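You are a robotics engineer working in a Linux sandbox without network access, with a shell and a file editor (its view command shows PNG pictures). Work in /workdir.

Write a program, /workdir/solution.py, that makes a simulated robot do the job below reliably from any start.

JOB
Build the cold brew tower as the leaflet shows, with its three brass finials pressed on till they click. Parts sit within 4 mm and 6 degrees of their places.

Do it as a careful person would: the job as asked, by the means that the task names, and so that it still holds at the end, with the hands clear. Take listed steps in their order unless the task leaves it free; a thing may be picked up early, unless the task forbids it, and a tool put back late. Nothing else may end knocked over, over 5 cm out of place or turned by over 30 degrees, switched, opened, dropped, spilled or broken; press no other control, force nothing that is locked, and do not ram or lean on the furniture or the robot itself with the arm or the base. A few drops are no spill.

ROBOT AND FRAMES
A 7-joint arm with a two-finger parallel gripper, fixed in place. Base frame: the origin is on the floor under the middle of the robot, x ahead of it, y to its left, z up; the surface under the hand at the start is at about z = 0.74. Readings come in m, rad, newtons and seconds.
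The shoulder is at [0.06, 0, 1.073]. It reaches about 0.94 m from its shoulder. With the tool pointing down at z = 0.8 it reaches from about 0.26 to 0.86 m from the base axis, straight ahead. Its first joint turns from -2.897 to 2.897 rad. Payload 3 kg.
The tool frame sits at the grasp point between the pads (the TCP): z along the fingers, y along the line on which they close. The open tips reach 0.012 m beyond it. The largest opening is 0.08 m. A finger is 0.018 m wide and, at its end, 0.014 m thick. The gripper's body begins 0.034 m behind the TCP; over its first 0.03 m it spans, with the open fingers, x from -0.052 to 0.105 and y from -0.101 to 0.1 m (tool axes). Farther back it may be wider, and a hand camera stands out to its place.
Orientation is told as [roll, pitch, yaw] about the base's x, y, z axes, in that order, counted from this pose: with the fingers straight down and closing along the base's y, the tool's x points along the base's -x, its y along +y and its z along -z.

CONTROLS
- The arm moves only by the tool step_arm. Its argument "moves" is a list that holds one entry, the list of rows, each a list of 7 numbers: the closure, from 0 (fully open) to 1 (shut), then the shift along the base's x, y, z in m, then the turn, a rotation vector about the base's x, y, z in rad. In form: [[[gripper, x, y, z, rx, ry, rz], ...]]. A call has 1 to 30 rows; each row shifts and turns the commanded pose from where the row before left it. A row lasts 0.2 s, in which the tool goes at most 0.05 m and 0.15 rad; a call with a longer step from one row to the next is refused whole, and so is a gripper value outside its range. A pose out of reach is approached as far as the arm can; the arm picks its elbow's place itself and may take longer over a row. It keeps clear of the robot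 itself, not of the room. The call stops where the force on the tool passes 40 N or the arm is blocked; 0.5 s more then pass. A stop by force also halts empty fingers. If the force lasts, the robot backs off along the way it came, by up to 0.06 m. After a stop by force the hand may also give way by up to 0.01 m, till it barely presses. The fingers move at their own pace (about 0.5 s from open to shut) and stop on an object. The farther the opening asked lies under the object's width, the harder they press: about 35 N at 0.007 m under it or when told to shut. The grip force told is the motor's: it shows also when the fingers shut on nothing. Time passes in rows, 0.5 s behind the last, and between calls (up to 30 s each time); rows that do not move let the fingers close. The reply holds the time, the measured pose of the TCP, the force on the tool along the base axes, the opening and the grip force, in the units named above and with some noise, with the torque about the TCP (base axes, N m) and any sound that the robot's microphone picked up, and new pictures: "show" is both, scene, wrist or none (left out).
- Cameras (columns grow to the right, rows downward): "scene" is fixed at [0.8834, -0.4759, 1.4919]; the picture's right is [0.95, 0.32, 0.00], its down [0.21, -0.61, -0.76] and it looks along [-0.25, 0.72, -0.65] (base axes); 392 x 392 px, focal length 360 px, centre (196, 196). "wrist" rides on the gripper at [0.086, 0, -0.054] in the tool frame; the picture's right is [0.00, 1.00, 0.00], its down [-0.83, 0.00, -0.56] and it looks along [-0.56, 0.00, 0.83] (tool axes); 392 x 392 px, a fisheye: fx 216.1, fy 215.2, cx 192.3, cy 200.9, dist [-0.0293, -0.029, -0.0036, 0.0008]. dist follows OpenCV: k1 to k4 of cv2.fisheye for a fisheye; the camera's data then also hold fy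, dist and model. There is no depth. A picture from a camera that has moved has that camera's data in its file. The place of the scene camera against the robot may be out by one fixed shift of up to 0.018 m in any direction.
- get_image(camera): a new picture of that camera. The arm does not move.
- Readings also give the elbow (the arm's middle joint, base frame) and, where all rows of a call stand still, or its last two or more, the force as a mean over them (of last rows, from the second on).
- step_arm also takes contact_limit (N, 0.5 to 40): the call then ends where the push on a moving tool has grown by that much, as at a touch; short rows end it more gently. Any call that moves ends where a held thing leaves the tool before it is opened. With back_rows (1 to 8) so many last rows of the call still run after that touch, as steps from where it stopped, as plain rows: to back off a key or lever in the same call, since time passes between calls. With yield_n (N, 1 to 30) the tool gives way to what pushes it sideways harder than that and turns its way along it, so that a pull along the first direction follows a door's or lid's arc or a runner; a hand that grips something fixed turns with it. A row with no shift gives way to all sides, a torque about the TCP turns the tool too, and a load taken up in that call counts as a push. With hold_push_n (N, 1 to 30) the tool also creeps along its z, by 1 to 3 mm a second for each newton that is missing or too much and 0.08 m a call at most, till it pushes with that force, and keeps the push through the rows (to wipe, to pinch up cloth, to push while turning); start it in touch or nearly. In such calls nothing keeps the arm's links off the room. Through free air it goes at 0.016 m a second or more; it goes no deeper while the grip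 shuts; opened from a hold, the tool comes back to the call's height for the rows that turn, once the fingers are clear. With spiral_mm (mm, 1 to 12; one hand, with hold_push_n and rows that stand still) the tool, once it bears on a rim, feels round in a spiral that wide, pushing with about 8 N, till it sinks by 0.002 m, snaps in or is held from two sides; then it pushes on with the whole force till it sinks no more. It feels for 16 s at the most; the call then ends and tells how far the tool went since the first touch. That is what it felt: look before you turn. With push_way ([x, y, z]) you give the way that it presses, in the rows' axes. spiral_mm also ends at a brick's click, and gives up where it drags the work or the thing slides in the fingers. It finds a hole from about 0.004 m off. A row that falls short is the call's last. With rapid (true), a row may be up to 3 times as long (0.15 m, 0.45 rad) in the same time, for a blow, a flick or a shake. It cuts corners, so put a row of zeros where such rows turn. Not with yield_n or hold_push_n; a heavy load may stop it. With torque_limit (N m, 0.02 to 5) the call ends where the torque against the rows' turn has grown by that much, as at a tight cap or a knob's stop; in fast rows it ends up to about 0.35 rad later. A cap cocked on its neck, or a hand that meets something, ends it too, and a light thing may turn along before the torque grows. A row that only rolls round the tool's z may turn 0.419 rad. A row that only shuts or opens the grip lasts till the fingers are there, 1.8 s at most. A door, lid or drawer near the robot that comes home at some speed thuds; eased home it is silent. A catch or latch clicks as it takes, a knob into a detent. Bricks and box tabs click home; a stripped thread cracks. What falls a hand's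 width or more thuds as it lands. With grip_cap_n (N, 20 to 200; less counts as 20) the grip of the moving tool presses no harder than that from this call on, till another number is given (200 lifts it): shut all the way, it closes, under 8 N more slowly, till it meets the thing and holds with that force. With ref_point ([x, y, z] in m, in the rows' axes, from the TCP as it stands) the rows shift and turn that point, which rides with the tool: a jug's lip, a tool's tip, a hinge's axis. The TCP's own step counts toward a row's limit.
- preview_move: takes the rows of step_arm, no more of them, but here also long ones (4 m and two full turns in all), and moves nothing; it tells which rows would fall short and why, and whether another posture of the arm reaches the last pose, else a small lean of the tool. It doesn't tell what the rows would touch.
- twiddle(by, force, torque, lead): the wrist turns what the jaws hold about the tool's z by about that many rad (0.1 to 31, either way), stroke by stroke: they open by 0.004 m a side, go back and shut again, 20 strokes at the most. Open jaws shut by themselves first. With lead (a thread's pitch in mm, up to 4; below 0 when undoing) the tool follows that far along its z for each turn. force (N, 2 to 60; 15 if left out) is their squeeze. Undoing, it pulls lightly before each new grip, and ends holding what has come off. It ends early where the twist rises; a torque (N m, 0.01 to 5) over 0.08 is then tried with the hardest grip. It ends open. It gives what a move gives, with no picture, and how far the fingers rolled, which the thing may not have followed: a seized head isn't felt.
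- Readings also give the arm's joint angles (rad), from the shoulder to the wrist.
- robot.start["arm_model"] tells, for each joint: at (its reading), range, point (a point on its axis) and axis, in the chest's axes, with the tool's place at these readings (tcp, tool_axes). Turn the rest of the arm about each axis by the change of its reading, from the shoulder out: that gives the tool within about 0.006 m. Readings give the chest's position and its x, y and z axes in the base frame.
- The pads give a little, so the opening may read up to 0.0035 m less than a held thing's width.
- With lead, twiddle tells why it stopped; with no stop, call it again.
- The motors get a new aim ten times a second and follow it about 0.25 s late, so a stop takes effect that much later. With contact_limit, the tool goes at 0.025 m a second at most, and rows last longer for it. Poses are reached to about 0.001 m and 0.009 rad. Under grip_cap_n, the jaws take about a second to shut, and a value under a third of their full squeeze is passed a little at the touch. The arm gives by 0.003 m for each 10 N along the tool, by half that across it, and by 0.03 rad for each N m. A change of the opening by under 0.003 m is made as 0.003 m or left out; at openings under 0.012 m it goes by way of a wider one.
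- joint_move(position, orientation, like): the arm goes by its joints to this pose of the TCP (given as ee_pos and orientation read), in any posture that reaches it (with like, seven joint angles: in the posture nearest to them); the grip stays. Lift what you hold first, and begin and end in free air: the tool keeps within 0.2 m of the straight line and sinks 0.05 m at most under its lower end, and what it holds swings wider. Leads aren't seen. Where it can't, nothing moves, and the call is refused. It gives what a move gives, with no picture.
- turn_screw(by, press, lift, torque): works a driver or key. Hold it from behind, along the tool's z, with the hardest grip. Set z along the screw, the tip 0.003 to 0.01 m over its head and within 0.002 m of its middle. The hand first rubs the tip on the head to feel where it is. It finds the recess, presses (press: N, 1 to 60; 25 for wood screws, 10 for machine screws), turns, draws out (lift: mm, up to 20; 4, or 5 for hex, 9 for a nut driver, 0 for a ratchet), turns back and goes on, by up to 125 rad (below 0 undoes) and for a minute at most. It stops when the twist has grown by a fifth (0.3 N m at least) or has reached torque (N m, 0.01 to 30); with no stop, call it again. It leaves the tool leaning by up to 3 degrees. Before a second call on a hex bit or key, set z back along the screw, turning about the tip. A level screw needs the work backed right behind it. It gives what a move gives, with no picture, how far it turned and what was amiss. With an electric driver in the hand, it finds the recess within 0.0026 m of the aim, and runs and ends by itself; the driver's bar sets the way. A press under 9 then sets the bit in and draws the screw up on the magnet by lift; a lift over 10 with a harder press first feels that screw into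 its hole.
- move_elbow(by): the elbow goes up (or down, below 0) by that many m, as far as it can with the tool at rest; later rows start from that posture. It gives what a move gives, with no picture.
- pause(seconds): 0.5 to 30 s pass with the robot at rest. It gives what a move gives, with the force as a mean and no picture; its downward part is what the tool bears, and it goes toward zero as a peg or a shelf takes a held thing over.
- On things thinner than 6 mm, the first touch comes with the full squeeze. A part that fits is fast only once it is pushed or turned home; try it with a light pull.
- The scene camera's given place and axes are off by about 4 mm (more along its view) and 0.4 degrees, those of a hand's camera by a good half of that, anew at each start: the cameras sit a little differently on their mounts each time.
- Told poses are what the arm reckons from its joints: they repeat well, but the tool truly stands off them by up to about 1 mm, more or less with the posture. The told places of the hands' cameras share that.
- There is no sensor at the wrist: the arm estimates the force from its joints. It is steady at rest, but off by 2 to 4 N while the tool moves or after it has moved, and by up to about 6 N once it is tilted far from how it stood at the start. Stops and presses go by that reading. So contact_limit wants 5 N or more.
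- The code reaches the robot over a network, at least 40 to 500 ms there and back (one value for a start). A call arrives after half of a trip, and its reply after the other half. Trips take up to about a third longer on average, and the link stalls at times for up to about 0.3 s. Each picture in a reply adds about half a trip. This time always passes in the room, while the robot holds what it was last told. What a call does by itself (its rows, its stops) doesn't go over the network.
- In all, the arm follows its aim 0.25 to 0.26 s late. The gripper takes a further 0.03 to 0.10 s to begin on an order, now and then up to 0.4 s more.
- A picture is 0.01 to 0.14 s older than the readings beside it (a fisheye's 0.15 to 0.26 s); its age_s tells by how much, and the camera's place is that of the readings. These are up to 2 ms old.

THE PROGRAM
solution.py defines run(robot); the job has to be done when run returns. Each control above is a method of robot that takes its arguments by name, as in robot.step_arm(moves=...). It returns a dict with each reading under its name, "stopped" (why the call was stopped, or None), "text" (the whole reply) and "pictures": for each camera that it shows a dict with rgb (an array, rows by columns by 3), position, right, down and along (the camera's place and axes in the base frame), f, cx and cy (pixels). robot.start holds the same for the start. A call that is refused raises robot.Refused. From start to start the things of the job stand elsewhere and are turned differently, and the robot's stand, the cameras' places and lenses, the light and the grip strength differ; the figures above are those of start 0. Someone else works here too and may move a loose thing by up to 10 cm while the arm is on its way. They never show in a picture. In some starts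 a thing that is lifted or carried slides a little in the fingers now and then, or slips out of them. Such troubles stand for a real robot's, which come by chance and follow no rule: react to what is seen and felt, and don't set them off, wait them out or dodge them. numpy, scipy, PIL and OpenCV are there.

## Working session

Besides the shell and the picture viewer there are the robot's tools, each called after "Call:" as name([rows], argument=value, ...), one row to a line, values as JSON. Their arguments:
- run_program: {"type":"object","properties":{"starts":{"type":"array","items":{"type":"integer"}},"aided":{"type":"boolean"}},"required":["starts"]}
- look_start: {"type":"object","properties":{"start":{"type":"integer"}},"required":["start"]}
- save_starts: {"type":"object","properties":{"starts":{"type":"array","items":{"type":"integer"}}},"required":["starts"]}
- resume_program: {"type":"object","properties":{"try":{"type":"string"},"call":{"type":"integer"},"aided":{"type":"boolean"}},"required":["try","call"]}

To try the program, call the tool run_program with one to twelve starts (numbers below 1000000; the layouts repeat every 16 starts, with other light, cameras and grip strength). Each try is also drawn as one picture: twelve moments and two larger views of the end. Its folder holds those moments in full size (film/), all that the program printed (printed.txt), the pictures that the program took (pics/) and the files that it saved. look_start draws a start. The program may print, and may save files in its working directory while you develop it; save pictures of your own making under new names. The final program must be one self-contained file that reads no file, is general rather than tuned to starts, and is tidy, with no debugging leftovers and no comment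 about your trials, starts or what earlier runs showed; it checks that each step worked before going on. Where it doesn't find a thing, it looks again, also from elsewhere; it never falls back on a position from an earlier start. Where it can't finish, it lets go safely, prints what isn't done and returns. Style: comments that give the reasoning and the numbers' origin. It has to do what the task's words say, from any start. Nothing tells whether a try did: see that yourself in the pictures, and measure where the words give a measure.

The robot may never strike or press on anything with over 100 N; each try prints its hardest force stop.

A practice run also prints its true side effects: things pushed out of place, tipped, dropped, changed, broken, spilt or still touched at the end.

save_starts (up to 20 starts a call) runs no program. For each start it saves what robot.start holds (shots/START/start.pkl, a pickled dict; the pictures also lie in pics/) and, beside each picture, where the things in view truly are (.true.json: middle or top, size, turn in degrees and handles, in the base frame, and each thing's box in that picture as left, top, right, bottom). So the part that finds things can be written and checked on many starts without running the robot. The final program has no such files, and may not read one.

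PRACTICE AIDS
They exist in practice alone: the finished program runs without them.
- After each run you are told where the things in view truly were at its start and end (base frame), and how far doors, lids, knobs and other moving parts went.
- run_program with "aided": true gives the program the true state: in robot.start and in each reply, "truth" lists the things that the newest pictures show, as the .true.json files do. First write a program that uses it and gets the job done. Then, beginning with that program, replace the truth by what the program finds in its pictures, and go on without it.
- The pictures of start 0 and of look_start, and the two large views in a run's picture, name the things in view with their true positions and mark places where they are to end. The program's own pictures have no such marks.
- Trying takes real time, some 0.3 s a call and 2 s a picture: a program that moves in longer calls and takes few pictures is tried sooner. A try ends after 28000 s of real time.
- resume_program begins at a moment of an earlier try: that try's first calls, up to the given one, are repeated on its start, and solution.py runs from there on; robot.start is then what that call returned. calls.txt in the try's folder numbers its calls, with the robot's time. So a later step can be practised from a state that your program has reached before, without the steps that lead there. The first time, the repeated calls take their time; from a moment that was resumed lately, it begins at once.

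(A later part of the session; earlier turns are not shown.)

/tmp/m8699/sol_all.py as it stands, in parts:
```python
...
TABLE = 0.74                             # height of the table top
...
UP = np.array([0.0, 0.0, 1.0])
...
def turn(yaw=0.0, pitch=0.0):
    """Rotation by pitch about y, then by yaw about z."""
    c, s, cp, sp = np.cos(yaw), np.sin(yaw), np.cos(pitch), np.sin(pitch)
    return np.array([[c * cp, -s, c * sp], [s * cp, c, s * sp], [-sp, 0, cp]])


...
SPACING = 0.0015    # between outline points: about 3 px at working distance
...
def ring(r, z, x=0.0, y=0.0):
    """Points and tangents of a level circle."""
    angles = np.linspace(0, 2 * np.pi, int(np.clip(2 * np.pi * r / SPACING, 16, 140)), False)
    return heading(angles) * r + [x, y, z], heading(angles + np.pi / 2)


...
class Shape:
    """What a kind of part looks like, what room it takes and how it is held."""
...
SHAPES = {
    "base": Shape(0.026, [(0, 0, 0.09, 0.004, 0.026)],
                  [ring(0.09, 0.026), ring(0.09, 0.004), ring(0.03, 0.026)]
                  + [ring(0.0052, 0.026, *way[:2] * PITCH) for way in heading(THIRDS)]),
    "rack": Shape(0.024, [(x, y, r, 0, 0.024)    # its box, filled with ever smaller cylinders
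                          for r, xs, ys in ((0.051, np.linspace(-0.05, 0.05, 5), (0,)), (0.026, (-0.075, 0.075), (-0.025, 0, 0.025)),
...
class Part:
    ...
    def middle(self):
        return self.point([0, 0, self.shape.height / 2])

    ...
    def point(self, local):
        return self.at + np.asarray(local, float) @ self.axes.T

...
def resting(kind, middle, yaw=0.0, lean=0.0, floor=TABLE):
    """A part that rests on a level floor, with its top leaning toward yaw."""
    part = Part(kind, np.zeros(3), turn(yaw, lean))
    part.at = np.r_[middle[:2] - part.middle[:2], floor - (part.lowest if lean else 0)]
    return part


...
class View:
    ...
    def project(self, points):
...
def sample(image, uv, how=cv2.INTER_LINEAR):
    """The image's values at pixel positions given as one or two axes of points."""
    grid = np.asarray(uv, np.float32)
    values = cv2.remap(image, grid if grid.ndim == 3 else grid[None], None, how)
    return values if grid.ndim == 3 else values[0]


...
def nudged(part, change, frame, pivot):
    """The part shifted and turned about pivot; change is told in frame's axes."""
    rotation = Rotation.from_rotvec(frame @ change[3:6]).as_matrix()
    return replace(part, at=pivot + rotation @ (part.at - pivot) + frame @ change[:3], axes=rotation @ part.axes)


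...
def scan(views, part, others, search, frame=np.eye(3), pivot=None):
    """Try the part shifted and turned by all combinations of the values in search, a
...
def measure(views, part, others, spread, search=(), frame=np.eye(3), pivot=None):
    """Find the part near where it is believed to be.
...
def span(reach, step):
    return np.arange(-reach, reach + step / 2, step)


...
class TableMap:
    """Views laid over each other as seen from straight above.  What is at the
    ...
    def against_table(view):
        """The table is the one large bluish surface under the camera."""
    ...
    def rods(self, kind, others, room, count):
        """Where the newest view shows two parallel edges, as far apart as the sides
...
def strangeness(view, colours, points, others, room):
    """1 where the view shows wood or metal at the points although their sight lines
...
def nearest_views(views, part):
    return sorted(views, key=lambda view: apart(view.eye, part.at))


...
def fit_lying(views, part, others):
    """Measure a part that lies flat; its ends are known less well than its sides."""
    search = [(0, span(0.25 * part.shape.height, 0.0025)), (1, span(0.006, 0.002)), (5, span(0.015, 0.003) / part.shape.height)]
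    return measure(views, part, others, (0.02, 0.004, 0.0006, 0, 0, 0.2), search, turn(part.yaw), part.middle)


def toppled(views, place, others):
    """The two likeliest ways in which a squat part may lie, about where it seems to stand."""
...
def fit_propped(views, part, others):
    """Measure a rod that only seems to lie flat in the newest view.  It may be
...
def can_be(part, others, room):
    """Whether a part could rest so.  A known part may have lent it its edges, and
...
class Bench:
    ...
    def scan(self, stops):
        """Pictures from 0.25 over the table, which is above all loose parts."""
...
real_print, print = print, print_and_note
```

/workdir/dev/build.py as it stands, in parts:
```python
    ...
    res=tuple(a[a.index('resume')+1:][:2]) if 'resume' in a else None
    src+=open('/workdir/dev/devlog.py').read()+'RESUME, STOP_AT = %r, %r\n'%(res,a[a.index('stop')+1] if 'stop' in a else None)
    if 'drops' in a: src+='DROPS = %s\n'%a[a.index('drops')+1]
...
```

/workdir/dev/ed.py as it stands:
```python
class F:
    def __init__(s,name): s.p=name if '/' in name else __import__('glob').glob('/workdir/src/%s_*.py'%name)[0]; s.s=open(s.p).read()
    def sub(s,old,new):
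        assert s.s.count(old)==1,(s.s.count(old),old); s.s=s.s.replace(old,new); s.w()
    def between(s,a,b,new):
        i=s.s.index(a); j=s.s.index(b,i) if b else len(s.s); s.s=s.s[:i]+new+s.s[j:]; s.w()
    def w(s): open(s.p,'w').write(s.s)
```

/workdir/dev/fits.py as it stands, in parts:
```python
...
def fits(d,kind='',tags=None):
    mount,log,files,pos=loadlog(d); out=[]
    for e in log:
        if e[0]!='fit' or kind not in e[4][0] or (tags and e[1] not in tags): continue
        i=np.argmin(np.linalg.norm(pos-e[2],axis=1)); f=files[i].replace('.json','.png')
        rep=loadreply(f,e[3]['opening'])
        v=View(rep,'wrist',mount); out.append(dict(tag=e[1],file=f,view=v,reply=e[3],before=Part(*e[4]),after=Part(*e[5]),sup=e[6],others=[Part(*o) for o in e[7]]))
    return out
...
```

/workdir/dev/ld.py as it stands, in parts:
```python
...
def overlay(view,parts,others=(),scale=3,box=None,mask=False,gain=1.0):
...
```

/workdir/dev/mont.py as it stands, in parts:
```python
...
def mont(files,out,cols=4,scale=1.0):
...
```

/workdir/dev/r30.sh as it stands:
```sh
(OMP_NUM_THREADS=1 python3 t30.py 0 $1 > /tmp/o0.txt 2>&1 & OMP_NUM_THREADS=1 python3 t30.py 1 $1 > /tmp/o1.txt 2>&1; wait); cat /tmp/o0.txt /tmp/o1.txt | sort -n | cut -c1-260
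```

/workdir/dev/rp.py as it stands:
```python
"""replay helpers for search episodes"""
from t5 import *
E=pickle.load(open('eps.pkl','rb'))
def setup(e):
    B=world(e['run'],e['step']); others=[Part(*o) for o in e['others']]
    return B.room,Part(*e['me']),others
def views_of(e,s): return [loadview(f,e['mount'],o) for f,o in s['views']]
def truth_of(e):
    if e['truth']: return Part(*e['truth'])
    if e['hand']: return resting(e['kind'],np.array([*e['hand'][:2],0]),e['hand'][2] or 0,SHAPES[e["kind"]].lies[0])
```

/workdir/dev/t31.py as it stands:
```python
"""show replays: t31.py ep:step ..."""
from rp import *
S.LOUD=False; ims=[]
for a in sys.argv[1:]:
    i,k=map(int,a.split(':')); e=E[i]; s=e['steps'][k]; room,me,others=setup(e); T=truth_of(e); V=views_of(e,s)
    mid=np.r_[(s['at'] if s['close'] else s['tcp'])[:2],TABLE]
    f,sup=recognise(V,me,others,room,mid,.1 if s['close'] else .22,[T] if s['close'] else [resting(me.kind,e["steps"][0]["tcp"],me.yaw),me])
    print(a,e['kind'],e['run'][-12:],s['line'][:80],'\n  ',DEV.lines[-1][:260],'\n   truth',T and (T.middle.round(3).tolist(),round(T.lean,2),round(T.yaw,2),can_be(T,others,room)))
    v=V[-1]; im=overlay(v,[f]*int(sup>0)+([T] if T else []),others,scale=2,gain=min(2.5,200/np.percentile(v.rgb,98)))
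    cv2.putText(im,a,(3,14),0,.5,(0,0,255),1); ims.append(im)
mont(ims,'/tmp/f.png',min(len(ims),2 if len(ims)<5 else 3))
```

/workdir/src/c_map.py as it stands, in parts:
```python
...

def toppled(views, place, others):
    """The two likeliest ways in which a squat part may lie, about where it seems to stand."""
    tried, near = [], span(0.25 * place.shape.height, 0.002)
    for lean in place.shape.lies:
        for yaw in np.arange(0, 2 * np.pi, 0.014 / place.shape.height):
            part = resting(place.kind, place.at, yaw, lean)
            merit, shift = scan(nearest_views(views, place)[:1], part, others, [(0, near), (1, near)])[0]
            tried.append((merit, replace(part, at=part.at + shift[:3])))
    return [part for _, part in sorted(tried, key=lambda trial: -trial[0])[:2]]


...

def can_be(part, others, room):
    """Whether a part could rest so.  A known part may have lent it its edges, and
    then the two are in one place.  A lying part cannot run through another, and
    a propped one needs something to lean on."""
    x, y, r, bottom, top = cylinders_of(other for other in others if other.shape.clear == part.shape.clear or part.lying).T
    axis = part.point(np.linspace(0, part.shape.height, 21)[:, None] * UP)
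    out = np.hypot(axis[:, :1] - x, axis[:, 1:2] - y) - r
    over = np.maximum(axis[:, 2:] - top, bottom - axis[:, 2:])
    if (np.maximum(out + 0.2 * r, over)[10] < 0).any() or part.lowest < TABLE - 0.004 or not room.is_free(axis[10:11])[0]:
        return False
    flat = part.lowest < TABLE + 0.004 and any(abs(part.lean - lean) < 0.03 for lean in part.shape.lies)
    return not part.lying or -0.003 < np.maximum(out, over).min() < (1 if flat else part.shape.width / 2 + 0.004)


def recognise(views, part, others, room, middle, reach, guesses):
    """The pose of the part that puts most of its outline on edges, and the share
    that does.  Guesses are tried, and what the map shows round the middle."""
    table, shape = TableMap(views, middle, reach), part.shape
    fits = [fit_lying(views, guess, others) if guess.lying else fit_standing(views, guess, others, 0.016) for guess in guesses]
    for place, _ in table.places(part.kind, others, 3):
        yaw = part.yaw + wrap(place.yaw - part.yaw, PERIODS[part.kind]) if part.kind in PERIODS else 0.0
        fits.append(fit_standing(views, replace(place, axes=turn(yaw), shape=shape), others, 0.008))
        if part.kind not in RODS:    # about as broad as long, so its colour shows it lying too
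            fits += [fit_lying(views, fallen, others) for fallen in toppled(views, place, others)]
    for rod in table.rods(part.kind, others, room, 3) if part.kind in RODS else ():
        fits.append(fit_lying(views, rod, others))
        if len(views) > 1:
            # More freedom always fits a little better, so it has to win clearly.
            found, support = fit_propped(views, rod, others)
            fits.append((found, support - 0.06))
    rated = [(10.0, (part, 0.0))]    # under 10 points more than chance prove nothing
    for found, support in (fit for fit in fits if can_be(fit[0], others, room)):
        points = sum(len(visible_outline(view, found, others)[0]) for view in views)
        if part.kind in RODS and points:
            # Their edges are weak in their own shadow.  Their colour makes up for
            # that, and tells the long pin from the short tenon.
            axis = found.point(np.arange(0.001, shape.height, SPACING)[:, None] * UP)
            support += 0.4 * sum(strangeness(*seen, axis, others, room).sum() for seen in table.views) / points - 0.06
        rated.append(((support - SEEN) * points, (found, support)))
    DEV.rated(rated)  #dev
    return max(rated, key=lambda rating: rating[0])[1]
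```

View /tmp/f.png

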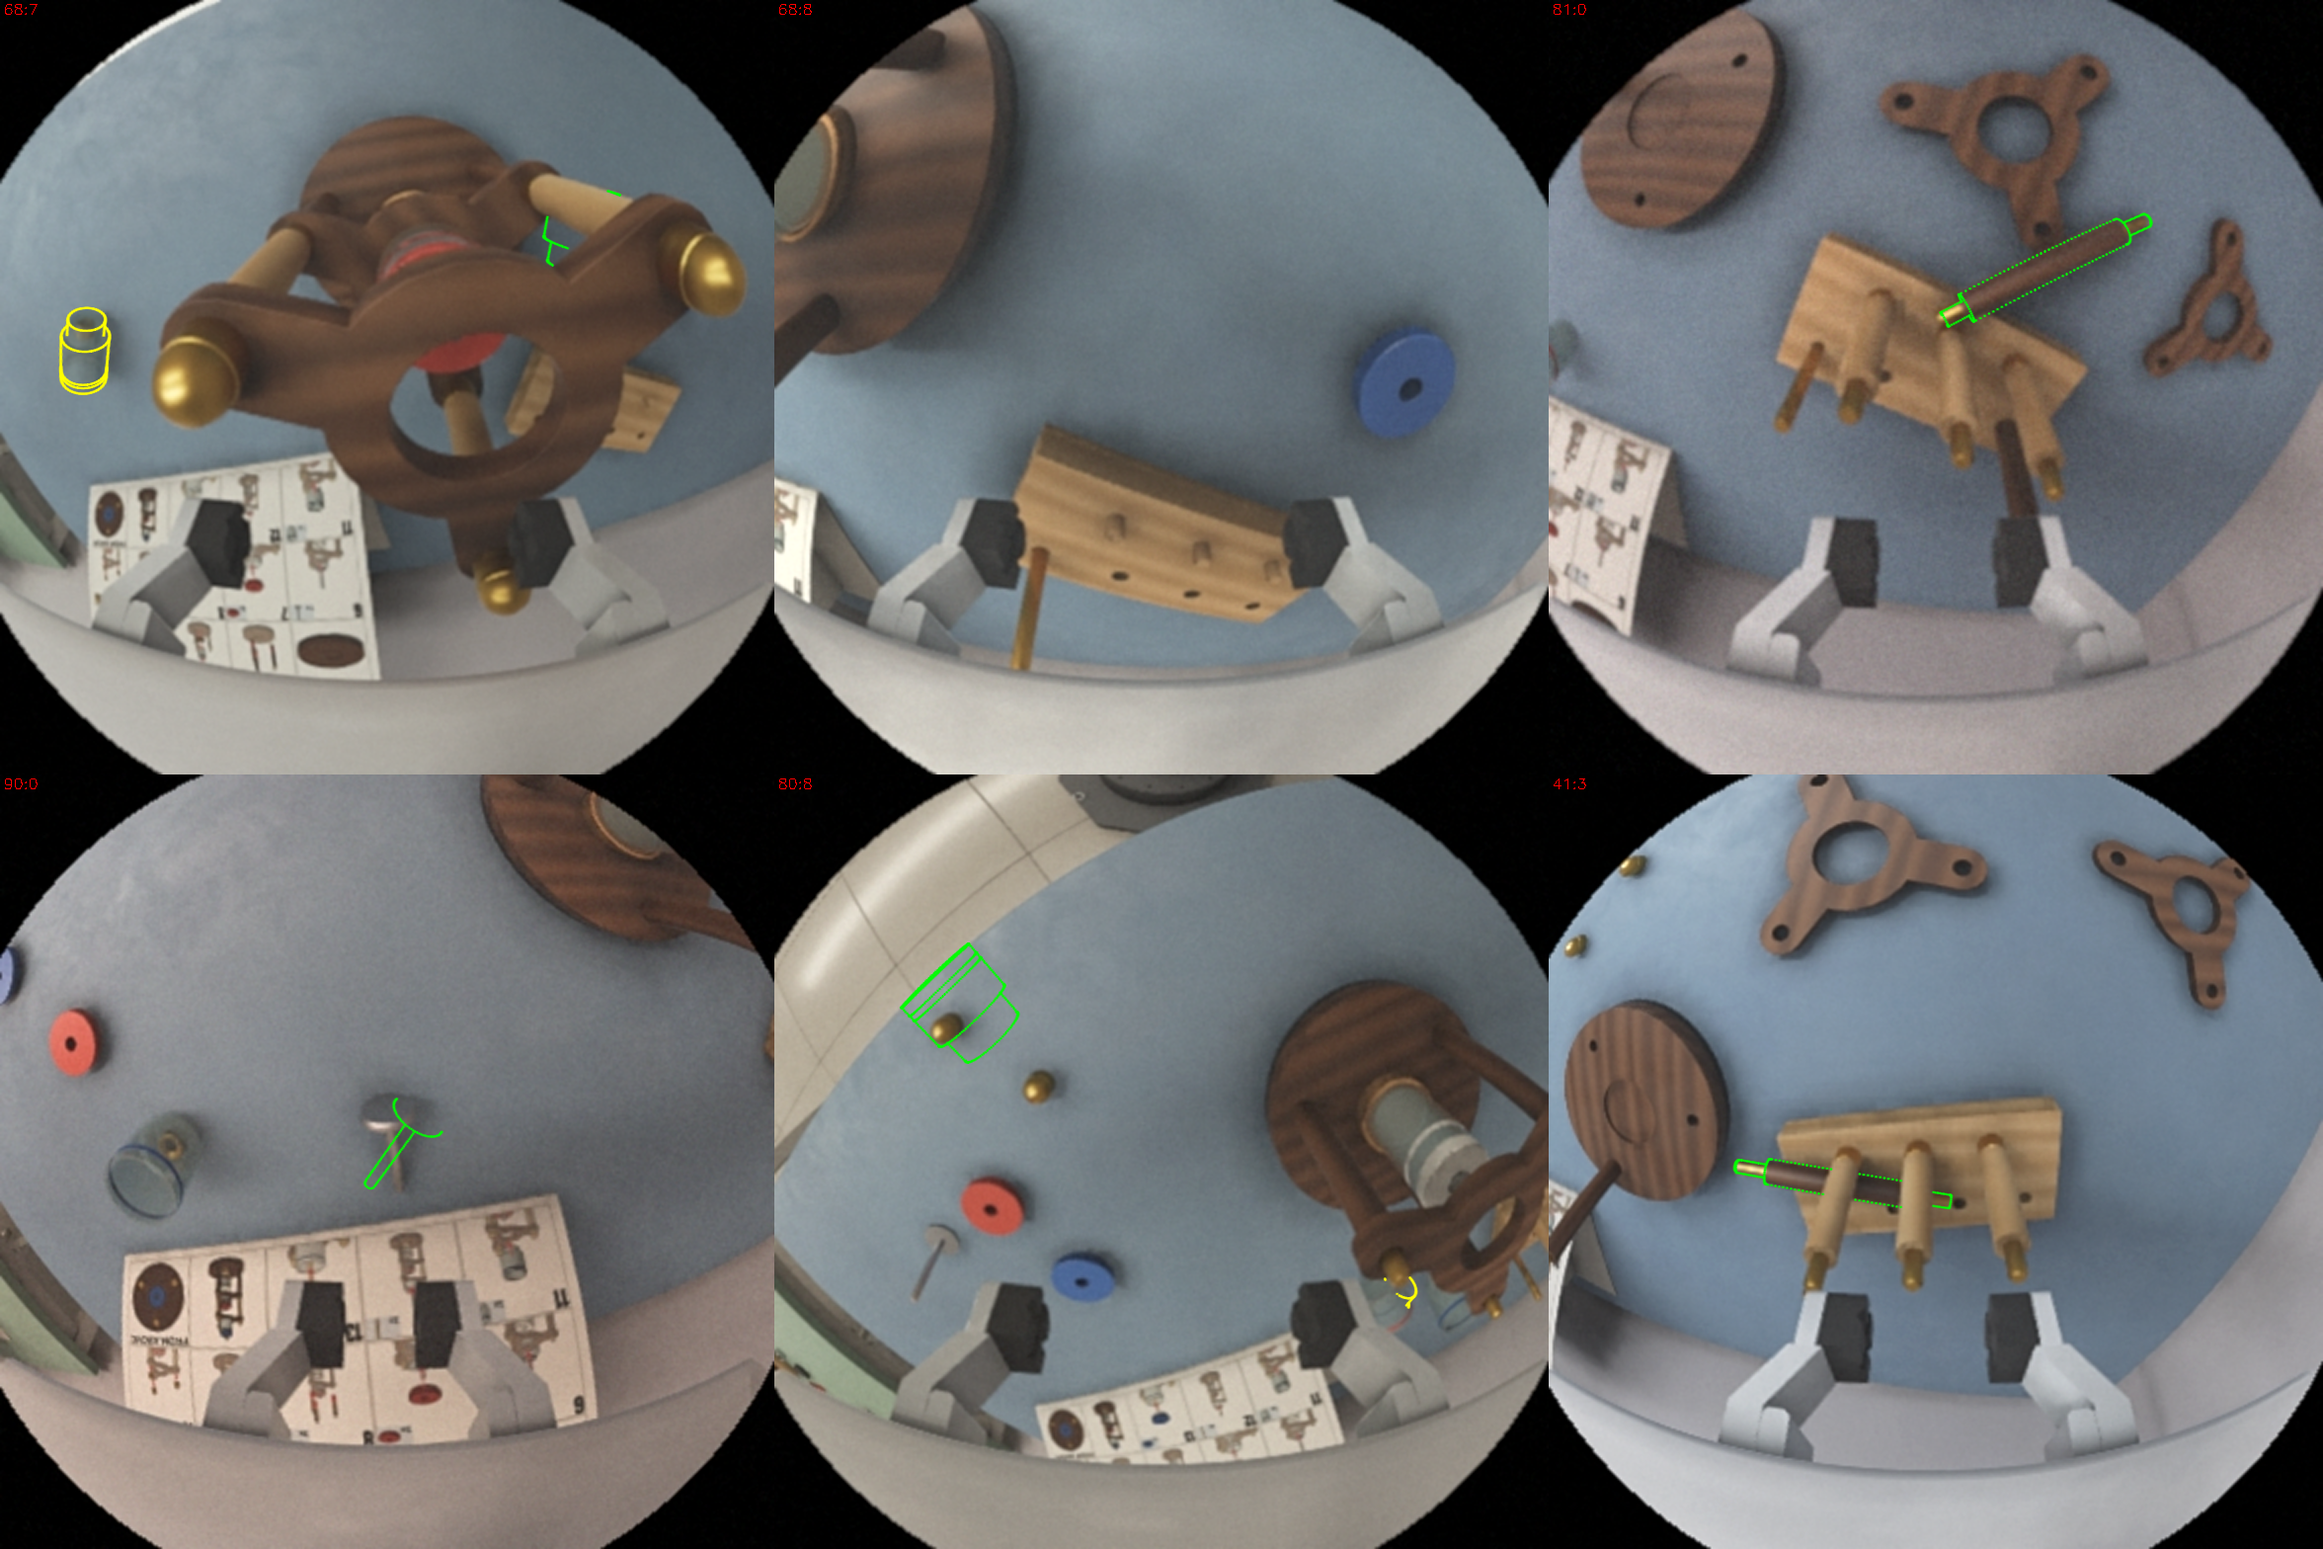

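```bash
cd /workdir/dev && cat > /tmp/v3.py <<'EOF'
import sys; sys.path.insert(0,'/workdir/dev')
from rp import *
ims=[]
for i,g in ((77,(.745,.278,.62)),(90,(.731,.356,.57))):
    e=E[i]; room,me,others=setup(e); T=resting('filter',np.array([*g[:2],0]),g[2],1.76)
    V=views_of(e,e['steps'][0])+views_of(e,e['steps'][1])
    for extra in (0,1):
        sh=SHAPES['filter']
        if extra: sh=replace(sh,edges=sh.edges+[ring(.0185,0)])
        f,sup=fit_lying(V,replace(T,shape=sh),others); print(i,extra,f.middle.round(4),round(f.yaw,2),round(sup,2),[round(fit_lying([v],f,others)[1],2) for v in V])
    ax=f.point(np.arange(0.001, .08, SPACING)[:, None] * UP)
    for v in V:
        c=TableMap.against_table(v); print('   warm',np.percentile(sample(c,v.project(ax))[:,0],[10,50,90]),'light',np.percentile(sample(c,v.project(ax))[:,2],[10,50,90]),strangeness(v,c,ax,others,room).mean().round(2))
        ims.append(overlay(v,[f],others,scale=3,box=140,gain=min(2.5,200/np.percentile(v.rgb,98))))
mont(ims,'/tmp/f.png',3)
EOF
OMP_NUM_THREADS=1 python3 /tmp/v3.py
```

```text
77 0 [0.749 0.283 0.751] 0.65 0.48 [np.float64(0.46), np.float64(0.54), np.float64(0.61)]
77 1 [0.749 0.283 0.751] 0.65 0.46 [np.float64(0.43), np.float64(0.47), np.float64(0.56)]
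   warm [-0.001  0.212  0.248] light [-0.38  -0.229 -0.106] 0.41
   warm [0.204 0.256 0.269] light [-0.091  0.038  0.132] 0.78
   warm [0.24  0.265 0.28 ] light [0.032 0.094 0.157] 0.93
90 0 [0.731 0.357 0.751] 0.59 0.48 [np.float64(0.4), np.float64(0.62), np.float64(0.56)]
90 1 [0.736 0.36  0.751] 0.58 0.45 [np.float64(0.38), np.float64(0.58), np.float64(0.54)]
   warm [0.015 0.229 0.239] light [-0.26  -0.043  0.022] 0.46
   warm [0.215 0.25  0.265] light [-0.142 -0.051 -0.005] 0.77
   warm [0.219 0.256 0.27 ] light [-0.173 -0.044  0.057] 0.81
```

View /tmp/f.png

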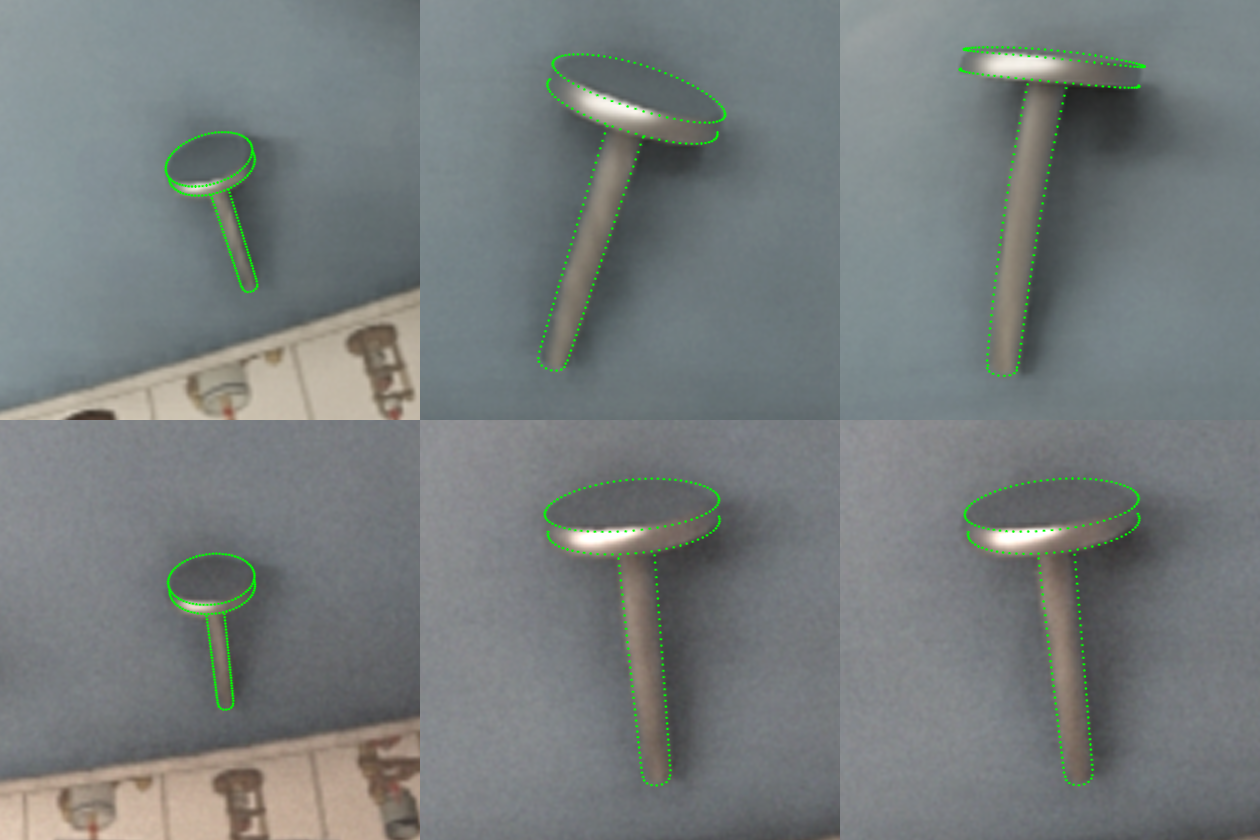

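```bash
cd /workdir/dev && python3 - <<'EOF'
from ed import F
f=F('a')
f.between('''    "filter": Shape(0.080''','''    "finial": Shape''','''    "filter": filter_shape(),
''')
f.sub('''def shelf_shape():''','''def filter_shape():
    """A disc with a stem.  The disc's lower edge is lost in its shadow unless it lies."""
    shape = Shape(0.080, [(0, 0, 0.0185, 0, 0.0048), (0, 0, 0.004, 0, 0.080)],
                  [ring(0.0185, 0.0048), ring(0.004, 0.0048), ring(0.0038, 0.080)], [(0, 0, 0.004, 0.005, 0.079)],
                  width=0.008, tips=0.056, lies=(1.76,))
    return replace(shape, fallen=replace(shape, edges=shape.edges + [ring(0.0185, 0)]))


def shelf_shape():''')
f=F('b')
f.sub("def scan(views","def try_placings(views"); f.sub("in (scan(views","in (try_placings(views")
f=F('c'); f.sub("= scan(nearest","= try_placings(nearest")
EOF
sh r30.sh
```

```text
0 start44 walnut post lying FALSE0.58(0.522 0.480 l1.57 y1.53) C+0.59 3.2s
2 start44 carafe  ?0.47(0.572 0.440 l1.57 y-0.55) . . . . . . . . 4.0s
4 start35 walnut post lying FALSE0.71(0.300 0.715 l0.00 y-0.00) 1.7s
6 start44 walnut post lying FALSE0.67(0.522 0.468 l1.57 y-2.05) C+0.69 3.2s
7 start44 walnut post lying FALSE0.66(0.499 0.723 l0.00 y-0.00) 1.7s
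14 start44 needle lying FALSE0.65(0.571 0.490 l1.57 y1.42) CFALSE0.63(0.568 0.490 l1.57 y1.35) 2.1s
25 start55 water glass lying +0.63 C+0.61 6.7s
32 start64 walnut post  . 1.5s
33 start64 walnut post lying MISS +0.54 C+0.66 4.6s
37 start65 walnut post lying MISS +0.58 C+0.69 3.6s
38 start66 walnut post  . ?0.59(0.663 0.664 l1.75 y0.46) C?0.58(0.662 0.664 l1.75 y0.47) 3.4s
39 start66 walnut post lying +0.57 C+0.45 3.1s
40 start67 walnut post  ?0.87(0.352 0.676 l0.00 y-0.00) . 2.9s
41 start67 walnut post  . ?0.41(0.449 0.566 l1.57 y-0.71) ?0.39(0.399 0.652 l1.57 y2.73) ?0.48(0.448 0.566 l1.56 y-0.71) . 5.2s
42 start68 walnut post lying +0.56 C+0.61 3.2s
43 start68 walnut post  ?0.68(0.496 0.761 l0.00 y-0.00) . 3.9s
45 start69 walnut post  . . . ?0.78(0.466 0.477 l0.00 y-0.00) . . . 5.2s
46 start70 carafe lying +0.61(0.688 0.274 l1.57 y1.88) C+0.65(0.688 0.274 l1.57 y1.89) 3.0s
53 tart200 walnut post lying +0.66(0.458 0.436 l1.57 y-2.01) 1.5s
54 tart200 walnut post lying +0.68(0.458 0.436 l1.57 y-2.02) +0.68(0.458 0.436 l1.57 y-2.01) +0.69(0.458 0.436 l1.57 y-2.01) +0.61(0.458 0.436 l1.57 y-2.02) . MISS 5.5s
55 tart201 walnut post lying +0.73 C+0.86 3.2s
63 tart202 walnut post lying +0.69 C+0.76 3.0s
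68 tart202 water glass lying +0.55 +0.53 C+0.56 +0.57 +0.58 MISS . FALSE0.58(0.438 0.430 l1.57 y-2.66) 7.6s
74 tart204 walnut post lying +0.69 C+0.81 3.0s
77 tart204 filter lying +0.39(0.749 0.281 l1.76 y0.62) 1.4s
78 tart205 walnut post lying +0.70 C+0.75 2.9s
80 tart205 grounds glass lying +0.55(0.695 0.401 l1.33 y0.94) +0.50(0.695 0.401 l1.33 y0.94) +0.48(0.695 0.401 l1.33 y0.94) +0.47(0.695 0.401 l1.33 y0.94) +0.46(0.695 0.401 l1.33 y0.94) +0.48(0.695 0.402 l1.33 y0.94) +0.45(0.695 0.401 l1.33 y0.94) . FALSE0.48(
81 tart206 walnut post lying MISS 1.5s
82 tart206 carafe lying +0.49 +0.54 +0.53 C+0.60 3.9s
87 tart207 walnut post lying +0.61 C+0.75 3.0s
90 tart207 filter lying +0.43(0.737 0.359 l1.76 y0.60) 1.6s
```

```bash
cd /workdir/dev && OMP_NUM_THREADS=1 python3 t31.py 14:1 43:2 45:2 32:0 | cut -c1-250
```

```text
14:1 needle /028_start44  1462 again close needle [0.569 0.493 0.745] lean 1.57 yaw -1.79 sup 0.64 
       0   rated 63/0.63(0.568 0.490 0.745 y1.35 l1.57) 62/0.62(0.569 0.492 0.745 y-1.79 l1.57) 60/0.62(0.569 0.492 0.745 y-1.79 l1.57) 10/0.00(0.597 0.609 0.798 y-0.00 l0.00) 
   truth ([0.569, 0.493, 0.745], np.float64(1.57), np.float64(-1.78), np.True_)
43:2 walnut post /031_start68   302 again walnut post [0.412 0.631 0.764] lean 1.84 sup 0.52 
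       0   rated 10/0.00(0.415 0.741 0.829 y-0.00 l0.00) 3/0.34(0.413 0.618 0.821 y-0.00 l0.00) -27/0.27(0.415 0.606 0.821 y-0.00 l0.00) -67/0.22(0.423 0.602 0.821 y-0.00 l0.00) 
   truth None
45:2 walnut post /031_start69   329 again walnut post [0.288 0.682 0.779] lean 1.68 sup 0.42 
       0   rated 10/0.00(0.309 0.754 0.829 y-0.00 l0.00) -46/0.23(0.284 0.686 0.762 y2.65 l1.58) -75/0.21(0.303 0.677 0.821 y-0.00 l0.00) -94/0.19(0.297 0.677 0.772 y-0.48 l1.60) 
   truth None
32:0 walnut post /031_start64   220 again walnut post [0.782 0.752 0.749] lean 1.57 sup 0.67 
       0   rated 10/0.00(0.600 0.565 0.829 y-0.00 l0.00) -31/0.14(0.583 0.535 0.821 y-0.00 l0.00) -53/-0.02(0.487 0.629 0.821 y-0.00 l0.00) -59/0.02(0.604 0.549 0.829 y-0.00 l0.00) 
   truth None
```

View /tmp/f.png

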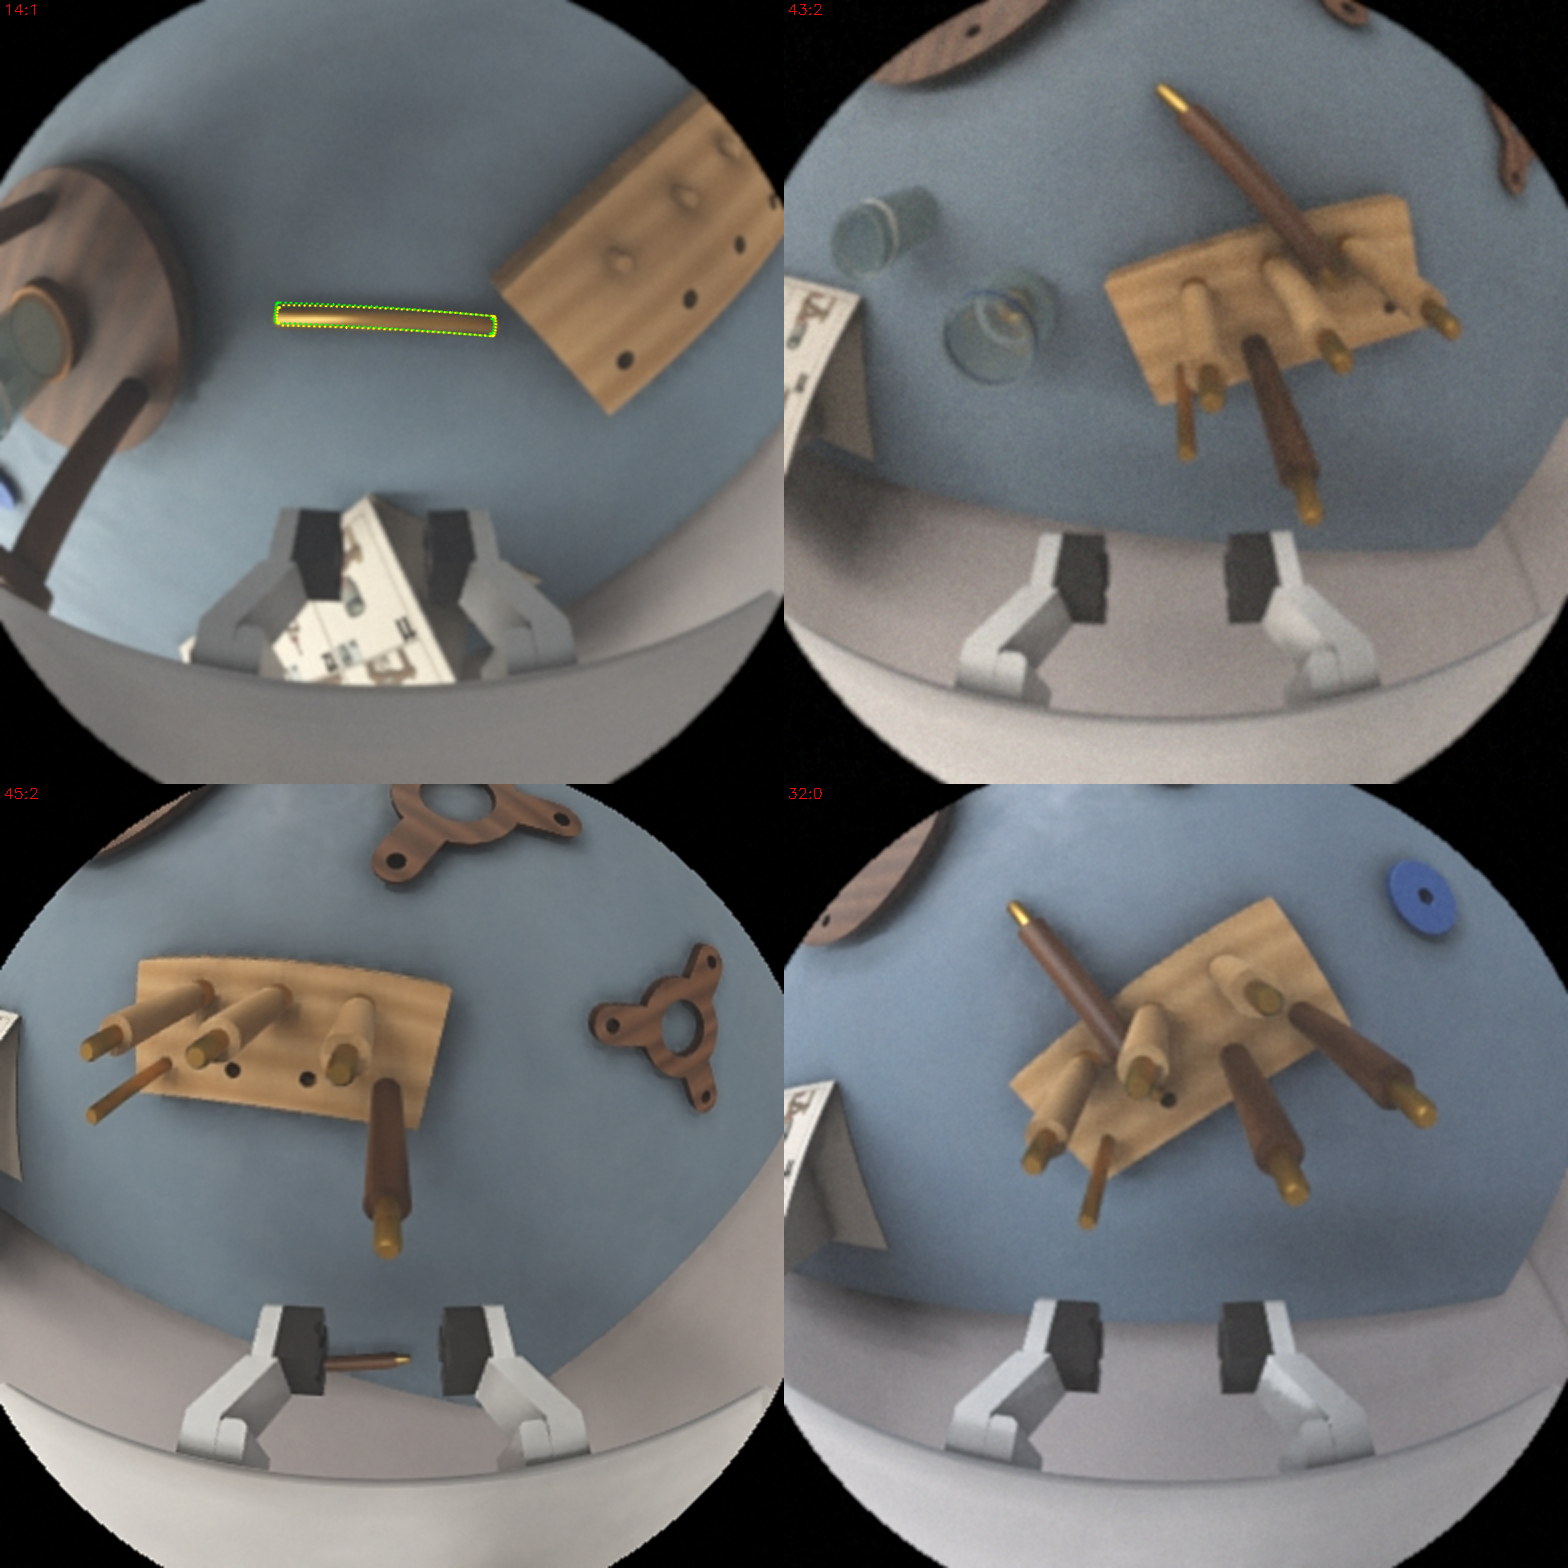

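```bash
cd /workdir/dev && cat > /tmp/v4.py <<'EOF'
import sys; sys.path.insert(0,'/workdir/dev')
from rp import *
for i,k in ((43,1),(43,2),(32,0),(81,0),(33,0),(37,0)):
    e=E[i]; s=e['steps'][k]; room,me,others=setup(e); V=views_of(e,s); mid=np.r_[s['tcp'][:2],TABLE]
    t=TableMap(V,mid,.22); print(i,k,len(V))
    for rod in t.rods(me.kind,others,room,3):
        f,a=fit_lying(V,rod,others); g,b=fit_propped(V,rod,others)
        print('   rod',rod.middle.round(3),round(rod.yaw,2),'| flat %.2f'%a,can_be(f,others,room),'| prop %.2f'%b,g.middle.round(3),'l%.2f low %.3f'%(g.lean,g.lowest),can_be(g,others,room))
EOF
OMP_NUM_THREADS=1 python3 /tmp/v4.py | sed 's/np\.//g'
```

```text
43 1 2
   rod [0.414 0.619 0.749] 1.68 | flat 0.42 False | prop 0.34 [0.414 0.623 0.763] l1.13 low 0.724 False
   rod [0.415 0.609 0.749] -1.47 | flat 0.35 False | prop 0.34 [0.415 0.611 0.75 ] l2.15 low 0.703 False
   rod [0.397 0.652 0.749] 1.94 | flat 0.33 False | prop 0.31 [0.407 0.626 0.722] l1.12 low 0.683 False
   rod [0.4   0.643 0.749] -1.2 | flat 0.24 False | prop 0.27 [0.412 0.615 0.73 ] l2.01 low 0.691 False
   rod [0.49  0.788 0.749] 1.2 | flat 0.85 False | prop 0.27 [0.482 0.771 0.764] l2.09 low 0.720 False
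   rod [0.487 0.779 0.749] -1.94 | flat 0.22 False | prop 0.20 [0.476 0.757 0.782] l1.57 low 0.772 False
43 2 3
   rod [0.414 0.615 0.749] 1.83 | flat 0.38 False | prop 0.29 [0.416 0.608 0.748] l0.92 low 0.696 False
   rod [0.416 0.606 0.749] -1.31 | flat 0.36 False | prop 0.31 [0.416 0.61  0.75 ] l2.20 low 0.699 False
   rod [0.417 0.656 0.749] 1.57 | flat 0.35 False | prop 0.22 [0.417 0.625 0.757] l0.97 low 0.708 False
   rod [0.417 0.646 0.749] -1.57 | flat 0.32 False | prop 0.25 [0.417 0.621 0.764] l2.25 low 0.710 False
   rod [0.474 0.785 0.749] 1.41 | flat 0.15 False | prop 0.18 [0.47  0.763 0.781] l1.54 low 0.769 False
   rod [0.472 0.776 0.749] -1.73 | flat 0.44 False | prop 0.23 [0.47  0.764 0.751] l0.97 low 0.702 False
32 0 1
   rod [0.587 0.462 0.749] 1.36 | flat 0.58 False | prop 0.46 [0.584 0.465 0.763] l1.06 low 0.719 False
   rod [0.585 0.452 0.749] -1.78 | flat 0.51 False | prop 0.53 [0.585 0.464 0.759] l2.07 low 0.716 False
   rod [0.58  0.492 0.749] 1.57 | flat 0.28 False | prop 0.31 [0.582 0.469 0.742] l1.25 low 0.712 False
   rod [0.58  0.482 0.749] -1.57 | flat 0.38 False | prop 0.35 [0.582 0.465 0.744] l2.02 low 0.704 False
   rod [0.492 0.606 0.749] 1.94 | flat 0.00 False | prop 0.60 [0.49  0.609 0.772] l1.55 low 0.761 False
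   rod [0.496 0.597 0.749] -1.2 | flat 0.38 False | prop 0.51 [0.494 0.598 0.775] l1.56 low 0.765 False
81 0 1
   rod [0.324 0.615 0.749] 0.0 | flat 0.60 False | prop 0.58 [0.34  0.613 0.755] l1.48 low 0.740 False
   rod [0.314 0.615 0.749] 3.14 | flat 0.51 False | prop 0.50 [0.327 0.614 0.753] l1.78 low 0.732 False
   rod [0.424 0.778 0.749] 1.41 | flat 0.00 False | prop 0.45 [0.418 0.749 0.751] l2.17 low 0.703 False
   rod [0.422 0.768 0.749] -1.73 | flat 0.00 False | prop 0.37 [0.416 0.731 0.801] l1.21 low 0.768 False
   rod [0.231 0.694 0.749] 0.63 | flat 0.32 True | prop 0.36 [0.232 0.68  0.764] l1.83 low 0.739 False
   rod [0.223 0.688 0.749] -2.51 | flat 0.33 True | prop 0.41 [0.227 0.682 0.759] l1.94 low 0.726 False
33 0 1
   rod [0.414 0.622 0.749] 2.67 | flat 0.52 False | prop 0.54 [0.416 0.621 0.748] l1.63 low 0.735 False
   rod [0.423 0.617 0.749] -0.47 | flat 0.47 False | prop 0.49 [0.422 0.618 0.747] l1.63 low 0.734 False
   rod [0.592 0.456 0.749] 1.2 | flat 0.41 False | prop 0.44 [0.589 0.463 0.756] l1.49 low 0.741 False
   rod [0.589 0.447 0.749] -1.94 | flat 0.42 False | prop 0.44 [0.589 0.462 0.755] l2.05 low 0.714 False
   rod [0.581 0.465 0.749] 1.41 | flat 0.33 False | prop 0.39 [0.572 0.472 0.768] l0.95 low 0.718 False
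   rod [0.58  0.455 0.749] -1.73 | flat 0.34 False | prop 0.44 [0.568 0.469 0.775] l2.21 low 0.724 False
37 0 1
   rod [0.517 0.444 0.749] 1.83 | flat 0.55 False | prop 0.50 [0.518 0.458 0.739] l2.10 low 0.695 False
   rod [0.519 0.435 0.749] -1.31 | flat 0.58 False | prop 0.58 [0.517 0.43  0.762] l1.47 low 0.746 True
   rod [0.44  0.69  0.749] 1.52 | flat 0.64 False | prop 0.33 [0.439 0.666 0.773] l1.52 low 0.760 False
   rod [0.44  0.68  0.749] -1.62 | flat 0.56 False | prop 0.63 [0.44  0.68  0.769] l1.61 low 0.758 True
   rod [0.429 0.59  0.749] 2.98 | flat 0.32 False | prop 0.38 [0.421 0.576 0.774] l1.40 low 0.754 True
   rod [0.439 0.589 0.749] -0.16 | flat 0.19 False | prop 0.46 [0.46  0.578 0.762] l1.88 low 0.734 False
```

```bash
cd /workdir/dev && python3 - <<'EOF'
from ed import F
f=F('c')
f.between("def toppled(","def can_be(",'''def toppled(place):
    """The ways in which a squat part may lie, about where it seems to stand."""
    return [resting(place.kind, place.at, yaw, lean) for lean in place.shape.lies
            for yaw in np.arange(0, 2 * np.pi, 0.014 / place.shape.height)]


def propped(rod, eye):
    """The ways in which a rod may rest that only seems to lie flat from eye: with
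    one end raised, or on top of a shelf, the base or the rack."""
    ends, ways = np.array([0, rod.shape.height])[:, None] * UP, []
    for lean, floor in [(np.pi / 2 + tilt, 0) for tilt in span(0.425, 0.05)] + [(np.pi / 2, 0.012), (np.pi / 2, 0.025)]:
        heights = resting(rod.kind, eye, 0, lean, TABLE + floor).point(ends)[:, 2:]
        sights = rod.point(ends) - eye
        foot, top = eye + sights * (heights - eye[2]) / sights[:, 2:]
        ways.append(resting(rod.kind, (foot + top) / 2, np.arctan2(*(top - foot)[1::-1]), lean, TABLE + floor))
    return ways


def likeliest(views, ways, others, room, aside):
    """The two best of some ways to lie, each shifted to where it fits best."""
    tried = []
    for part in ways:
        frame = turn(part.yaw)
        merit, change = try_placings(views, part, others, [(0, span(0.016, 0.002)), (1, span(aside, 0.002))], frame)[0]
        tried.append((merit, nudged(part, change, frame, part.at)))
    return [part for _, part in sorted(tried, key=lambda trial: -trial[0]) if can_be(part, others, room)][:2]


''')
f.sub("""fits += [fit_lying(views, fallen, others) for fallen in toppled(views, place, others)]""",
"""fits += [fit_lying(views, way, others)
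                     for way in likeliest(nearest_views(views, place)[:1], toppled(place), others, room, 0.016)]""")
f.between("        if len(views) > 1:\n            # More","    rated = [",'''        for way in likeliest(views, propped(fits[-1][0], views[-1].eye), others, room, 0.002):
            found, support = measure(views, way, others, (0.01, 0.004, 0.002, 0, 0.03, 0.1), (), turn(way.yaw), way.middle)
            fits.append((found, support - 0.04))    # more freedom always fits a little better
''')
EOF
sh r30.sh 0,6,7,14,32,33,37,38,39,40,41,42,43,45,53,54,55,63,74,77,81,87,90,25,46,68,80,82
```

```text
0 start44 walnut post lying FALSE0.58(0.522 0.480 l1.57 y1.53) C+0.59 2.6s
6 start44 walnut post lying FALSE0.67(0.522 0.468 l1.57 y-2.05) C+0.69 2.7s
7 start44 walnut post lying FALSE0.66(0.499 0.723 l0.00 y-0.00) 2.4s
14 start44 needle lying FALSE0.65(0.571 0.490 l1.57 y1.42) CFALSE0.63(0.568 0.490 l1.57 y1.35) 1.9s
25 start55 water glass lying +0.63 C+0.61 5.8s
32 start64 walnut post  ?0.66(0.586 0.479 l1.84 y-1.68) 2.1s
33 start64 walnut post lying +0.53 +0.63 C+0.69 3.8s
37 start65 walnut post lying +0.61 +0.59 C+0.69 2.8s
38 start66 walnut post  ?0.66(0.663 0.663 l1.74 y0.46) ?0.61(0.663 0.663 l1.75 y0.46) C?0.57(0.662 0.664 l1.75 y0.47) 2.6s
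39 start66 walnut post lying FALSE0.57(0.489 0.523 l1.44 y1.09) C+0.47 2.8s
40 start67 walnut post  ?0.87(0.352 0.676 l0.00 y-0.00) . 2.7s
41 start67 walnut post  . . ?0.39(0.399 0.652 l1.57 y2.73) . . 3.7s
42 start68 walnut post lying +0.56 C+0.61 2.6s
43 start68 walnut post  ?0.42(0.406 0.629 l1.79 y-1.28) ?0.46(0.412 0.631 l1.81 y-1.42) C?0.49(0.412 0.631 l1.81 y-1.43) 3.0s
45 start69 walnut post  ?0.78(0.248 0.861 l1.15 y-1.40) . . ?0.78(0.466 0.477 l0.00 y-0.00) . . . 3.5s
46 start70 carafe lying +0.61(0.688 0.274 l1.57 y1.88) C+0.65(0.688 0.274 l1.57 y1.89) 3.0s
53 tart200 walnut post lying +0.66(0.458 0.436 l1.57 y-2.01) 2.1s
54 tart200 walnut post lying +0.68(0.458 0.436 l1.57 y-2.02) +0.68(0.458 0.436 l1.57 y-2.01) +0.69(0.458 0.436 l1.57 y-2.01) +0.61(0.458 0.436 l1.57 y-2.02) . MISS 4.1s
55 tart201 walnut post lying +0.73 C+0.86 2.7s
63 tart202 walnut post lying +0.69 C+0.76 3.1s
68 tart202 water glass lying +0.55 +0.54 C+0.56 +0.57 +0.58 MISS . FALSE0.69(0.445 0.416 l1.57 y-2.67) 6.8s
74 tart204 walnut post lying +0.69 C+0.81 2.8s
77 tart204 filter lying +0.39(0.749 0.281 l1.76 y0.62) 1.7s
80 tart205 grounds glass lying +0.55(0.695 0.401 l1.33 y0.94) +0.50(0.695 0.401 l1.33 y0.94) +0.48(0.695 0.401 l1.33 y0.94) +0.47(0.695 0.401 l1.33 y0.94) +0.46(0.695 0.401 l1.33 y0.94) +0.48(0.695 0.402 l1.33 y0.94) +0.45(0.695 0.401 l1.33 y0.94) . FALSE0.48(
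81 tart206 walnut post lying +0.55 C+0.54 2.5s
82 tart206 carafe lying +0.49 +0.54 +0.53 C+0.61 3.5s
87 tart207 walnut post lying +0.61 C+0.75 2.6s
90 tart207 filter lying +0.43(0.737 0.359 l1.76 y0.60) 2.3s
```

```bash
cd /workdir/dev && python3 - <<'EOF'
from ed import F
f=F('c')
f.sub("""        frame = turn(part.yaw)
        merit, change = try_placings(views, part, others, [(0, span(0.016, 0.002)), (1, span(aside, 0.002))], frame)[0]
""","""        frame, search = turn(part.yaw), [(0, span(0.25 * part.shape.height, 0.0025)), (1, span(aside, 0.002))]
        merit, change = try_placings(views, part, others, search, frame)[0]
""")
EOF
sh r30.sh 32,33,37,38,39,41,43,45,81,46,80,82
```

```text
32 start64 walnut post  ?0.66(0.584 0.478 l1.93 y-1.66) 2.2s
33 start64 walnut post lying +0.53 +0.63 C+0.69 3.5s
37 start65 walnut post lying +0.61 +0.59 C+0.69 2.8s
38 start66 walnut post  ?0.63(0.661 0.661 l1.77 y0.46) ?0.61(0.663 0.663 l1.75 y0.46) C?0.57(0.662 0.664 l1.75 y0.47) 2.6s
39 start66 walnut post lying FALSE0.57(0.489 0.523 l1.44 y1.09) C+0.47 2.9s
41 start67 walnut post  . . ?0.39(0.399 0.652 l1.57 y2.73) . . 3.6s
43 start68 walnut post  ?0.42(0.412 0.631 l1.85 y-1.43) ?0.46(0.412 0.631 l1.81 y-1.42) C?0.49(0.412 0.631 l1.81 y-1.43) 3.0s
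45 start69 walnut post  ?0.78(0.244 0.886 l1.38 y-1.40) . . ?0.78(0.466 0.477 l0.00 y-0.00) . . . 3.3s
46 start70 carafe lying +0.61(0.688 0.274 l1.57 y1.88) C+0.65(0.688 0.274 l1.57 y1.89) 2.6s
80 tart205 grounds glass lying +0.55(0.695 0.401 l1.33 y0.94) +0.50(0.695 0.401 l1.33 y0.94) +0.48(0.695 0.401 l1.33 y0.94) +0.47(0.695 0.401 l1.33 y0.94) +0.46(0.695 0.401 l1.33 y0.94) +0.48(0.695 0.402 l1.33 y0.94) +0.45(0.695 0.401 l1.33 y0.94) . FALSE0.48(
81 tart206 walnut post lying +0.55 C+0.54 2.4s
82 tart206 carafe lying +0.49 +0.54 +0.53 C+0.61 3.2s
```

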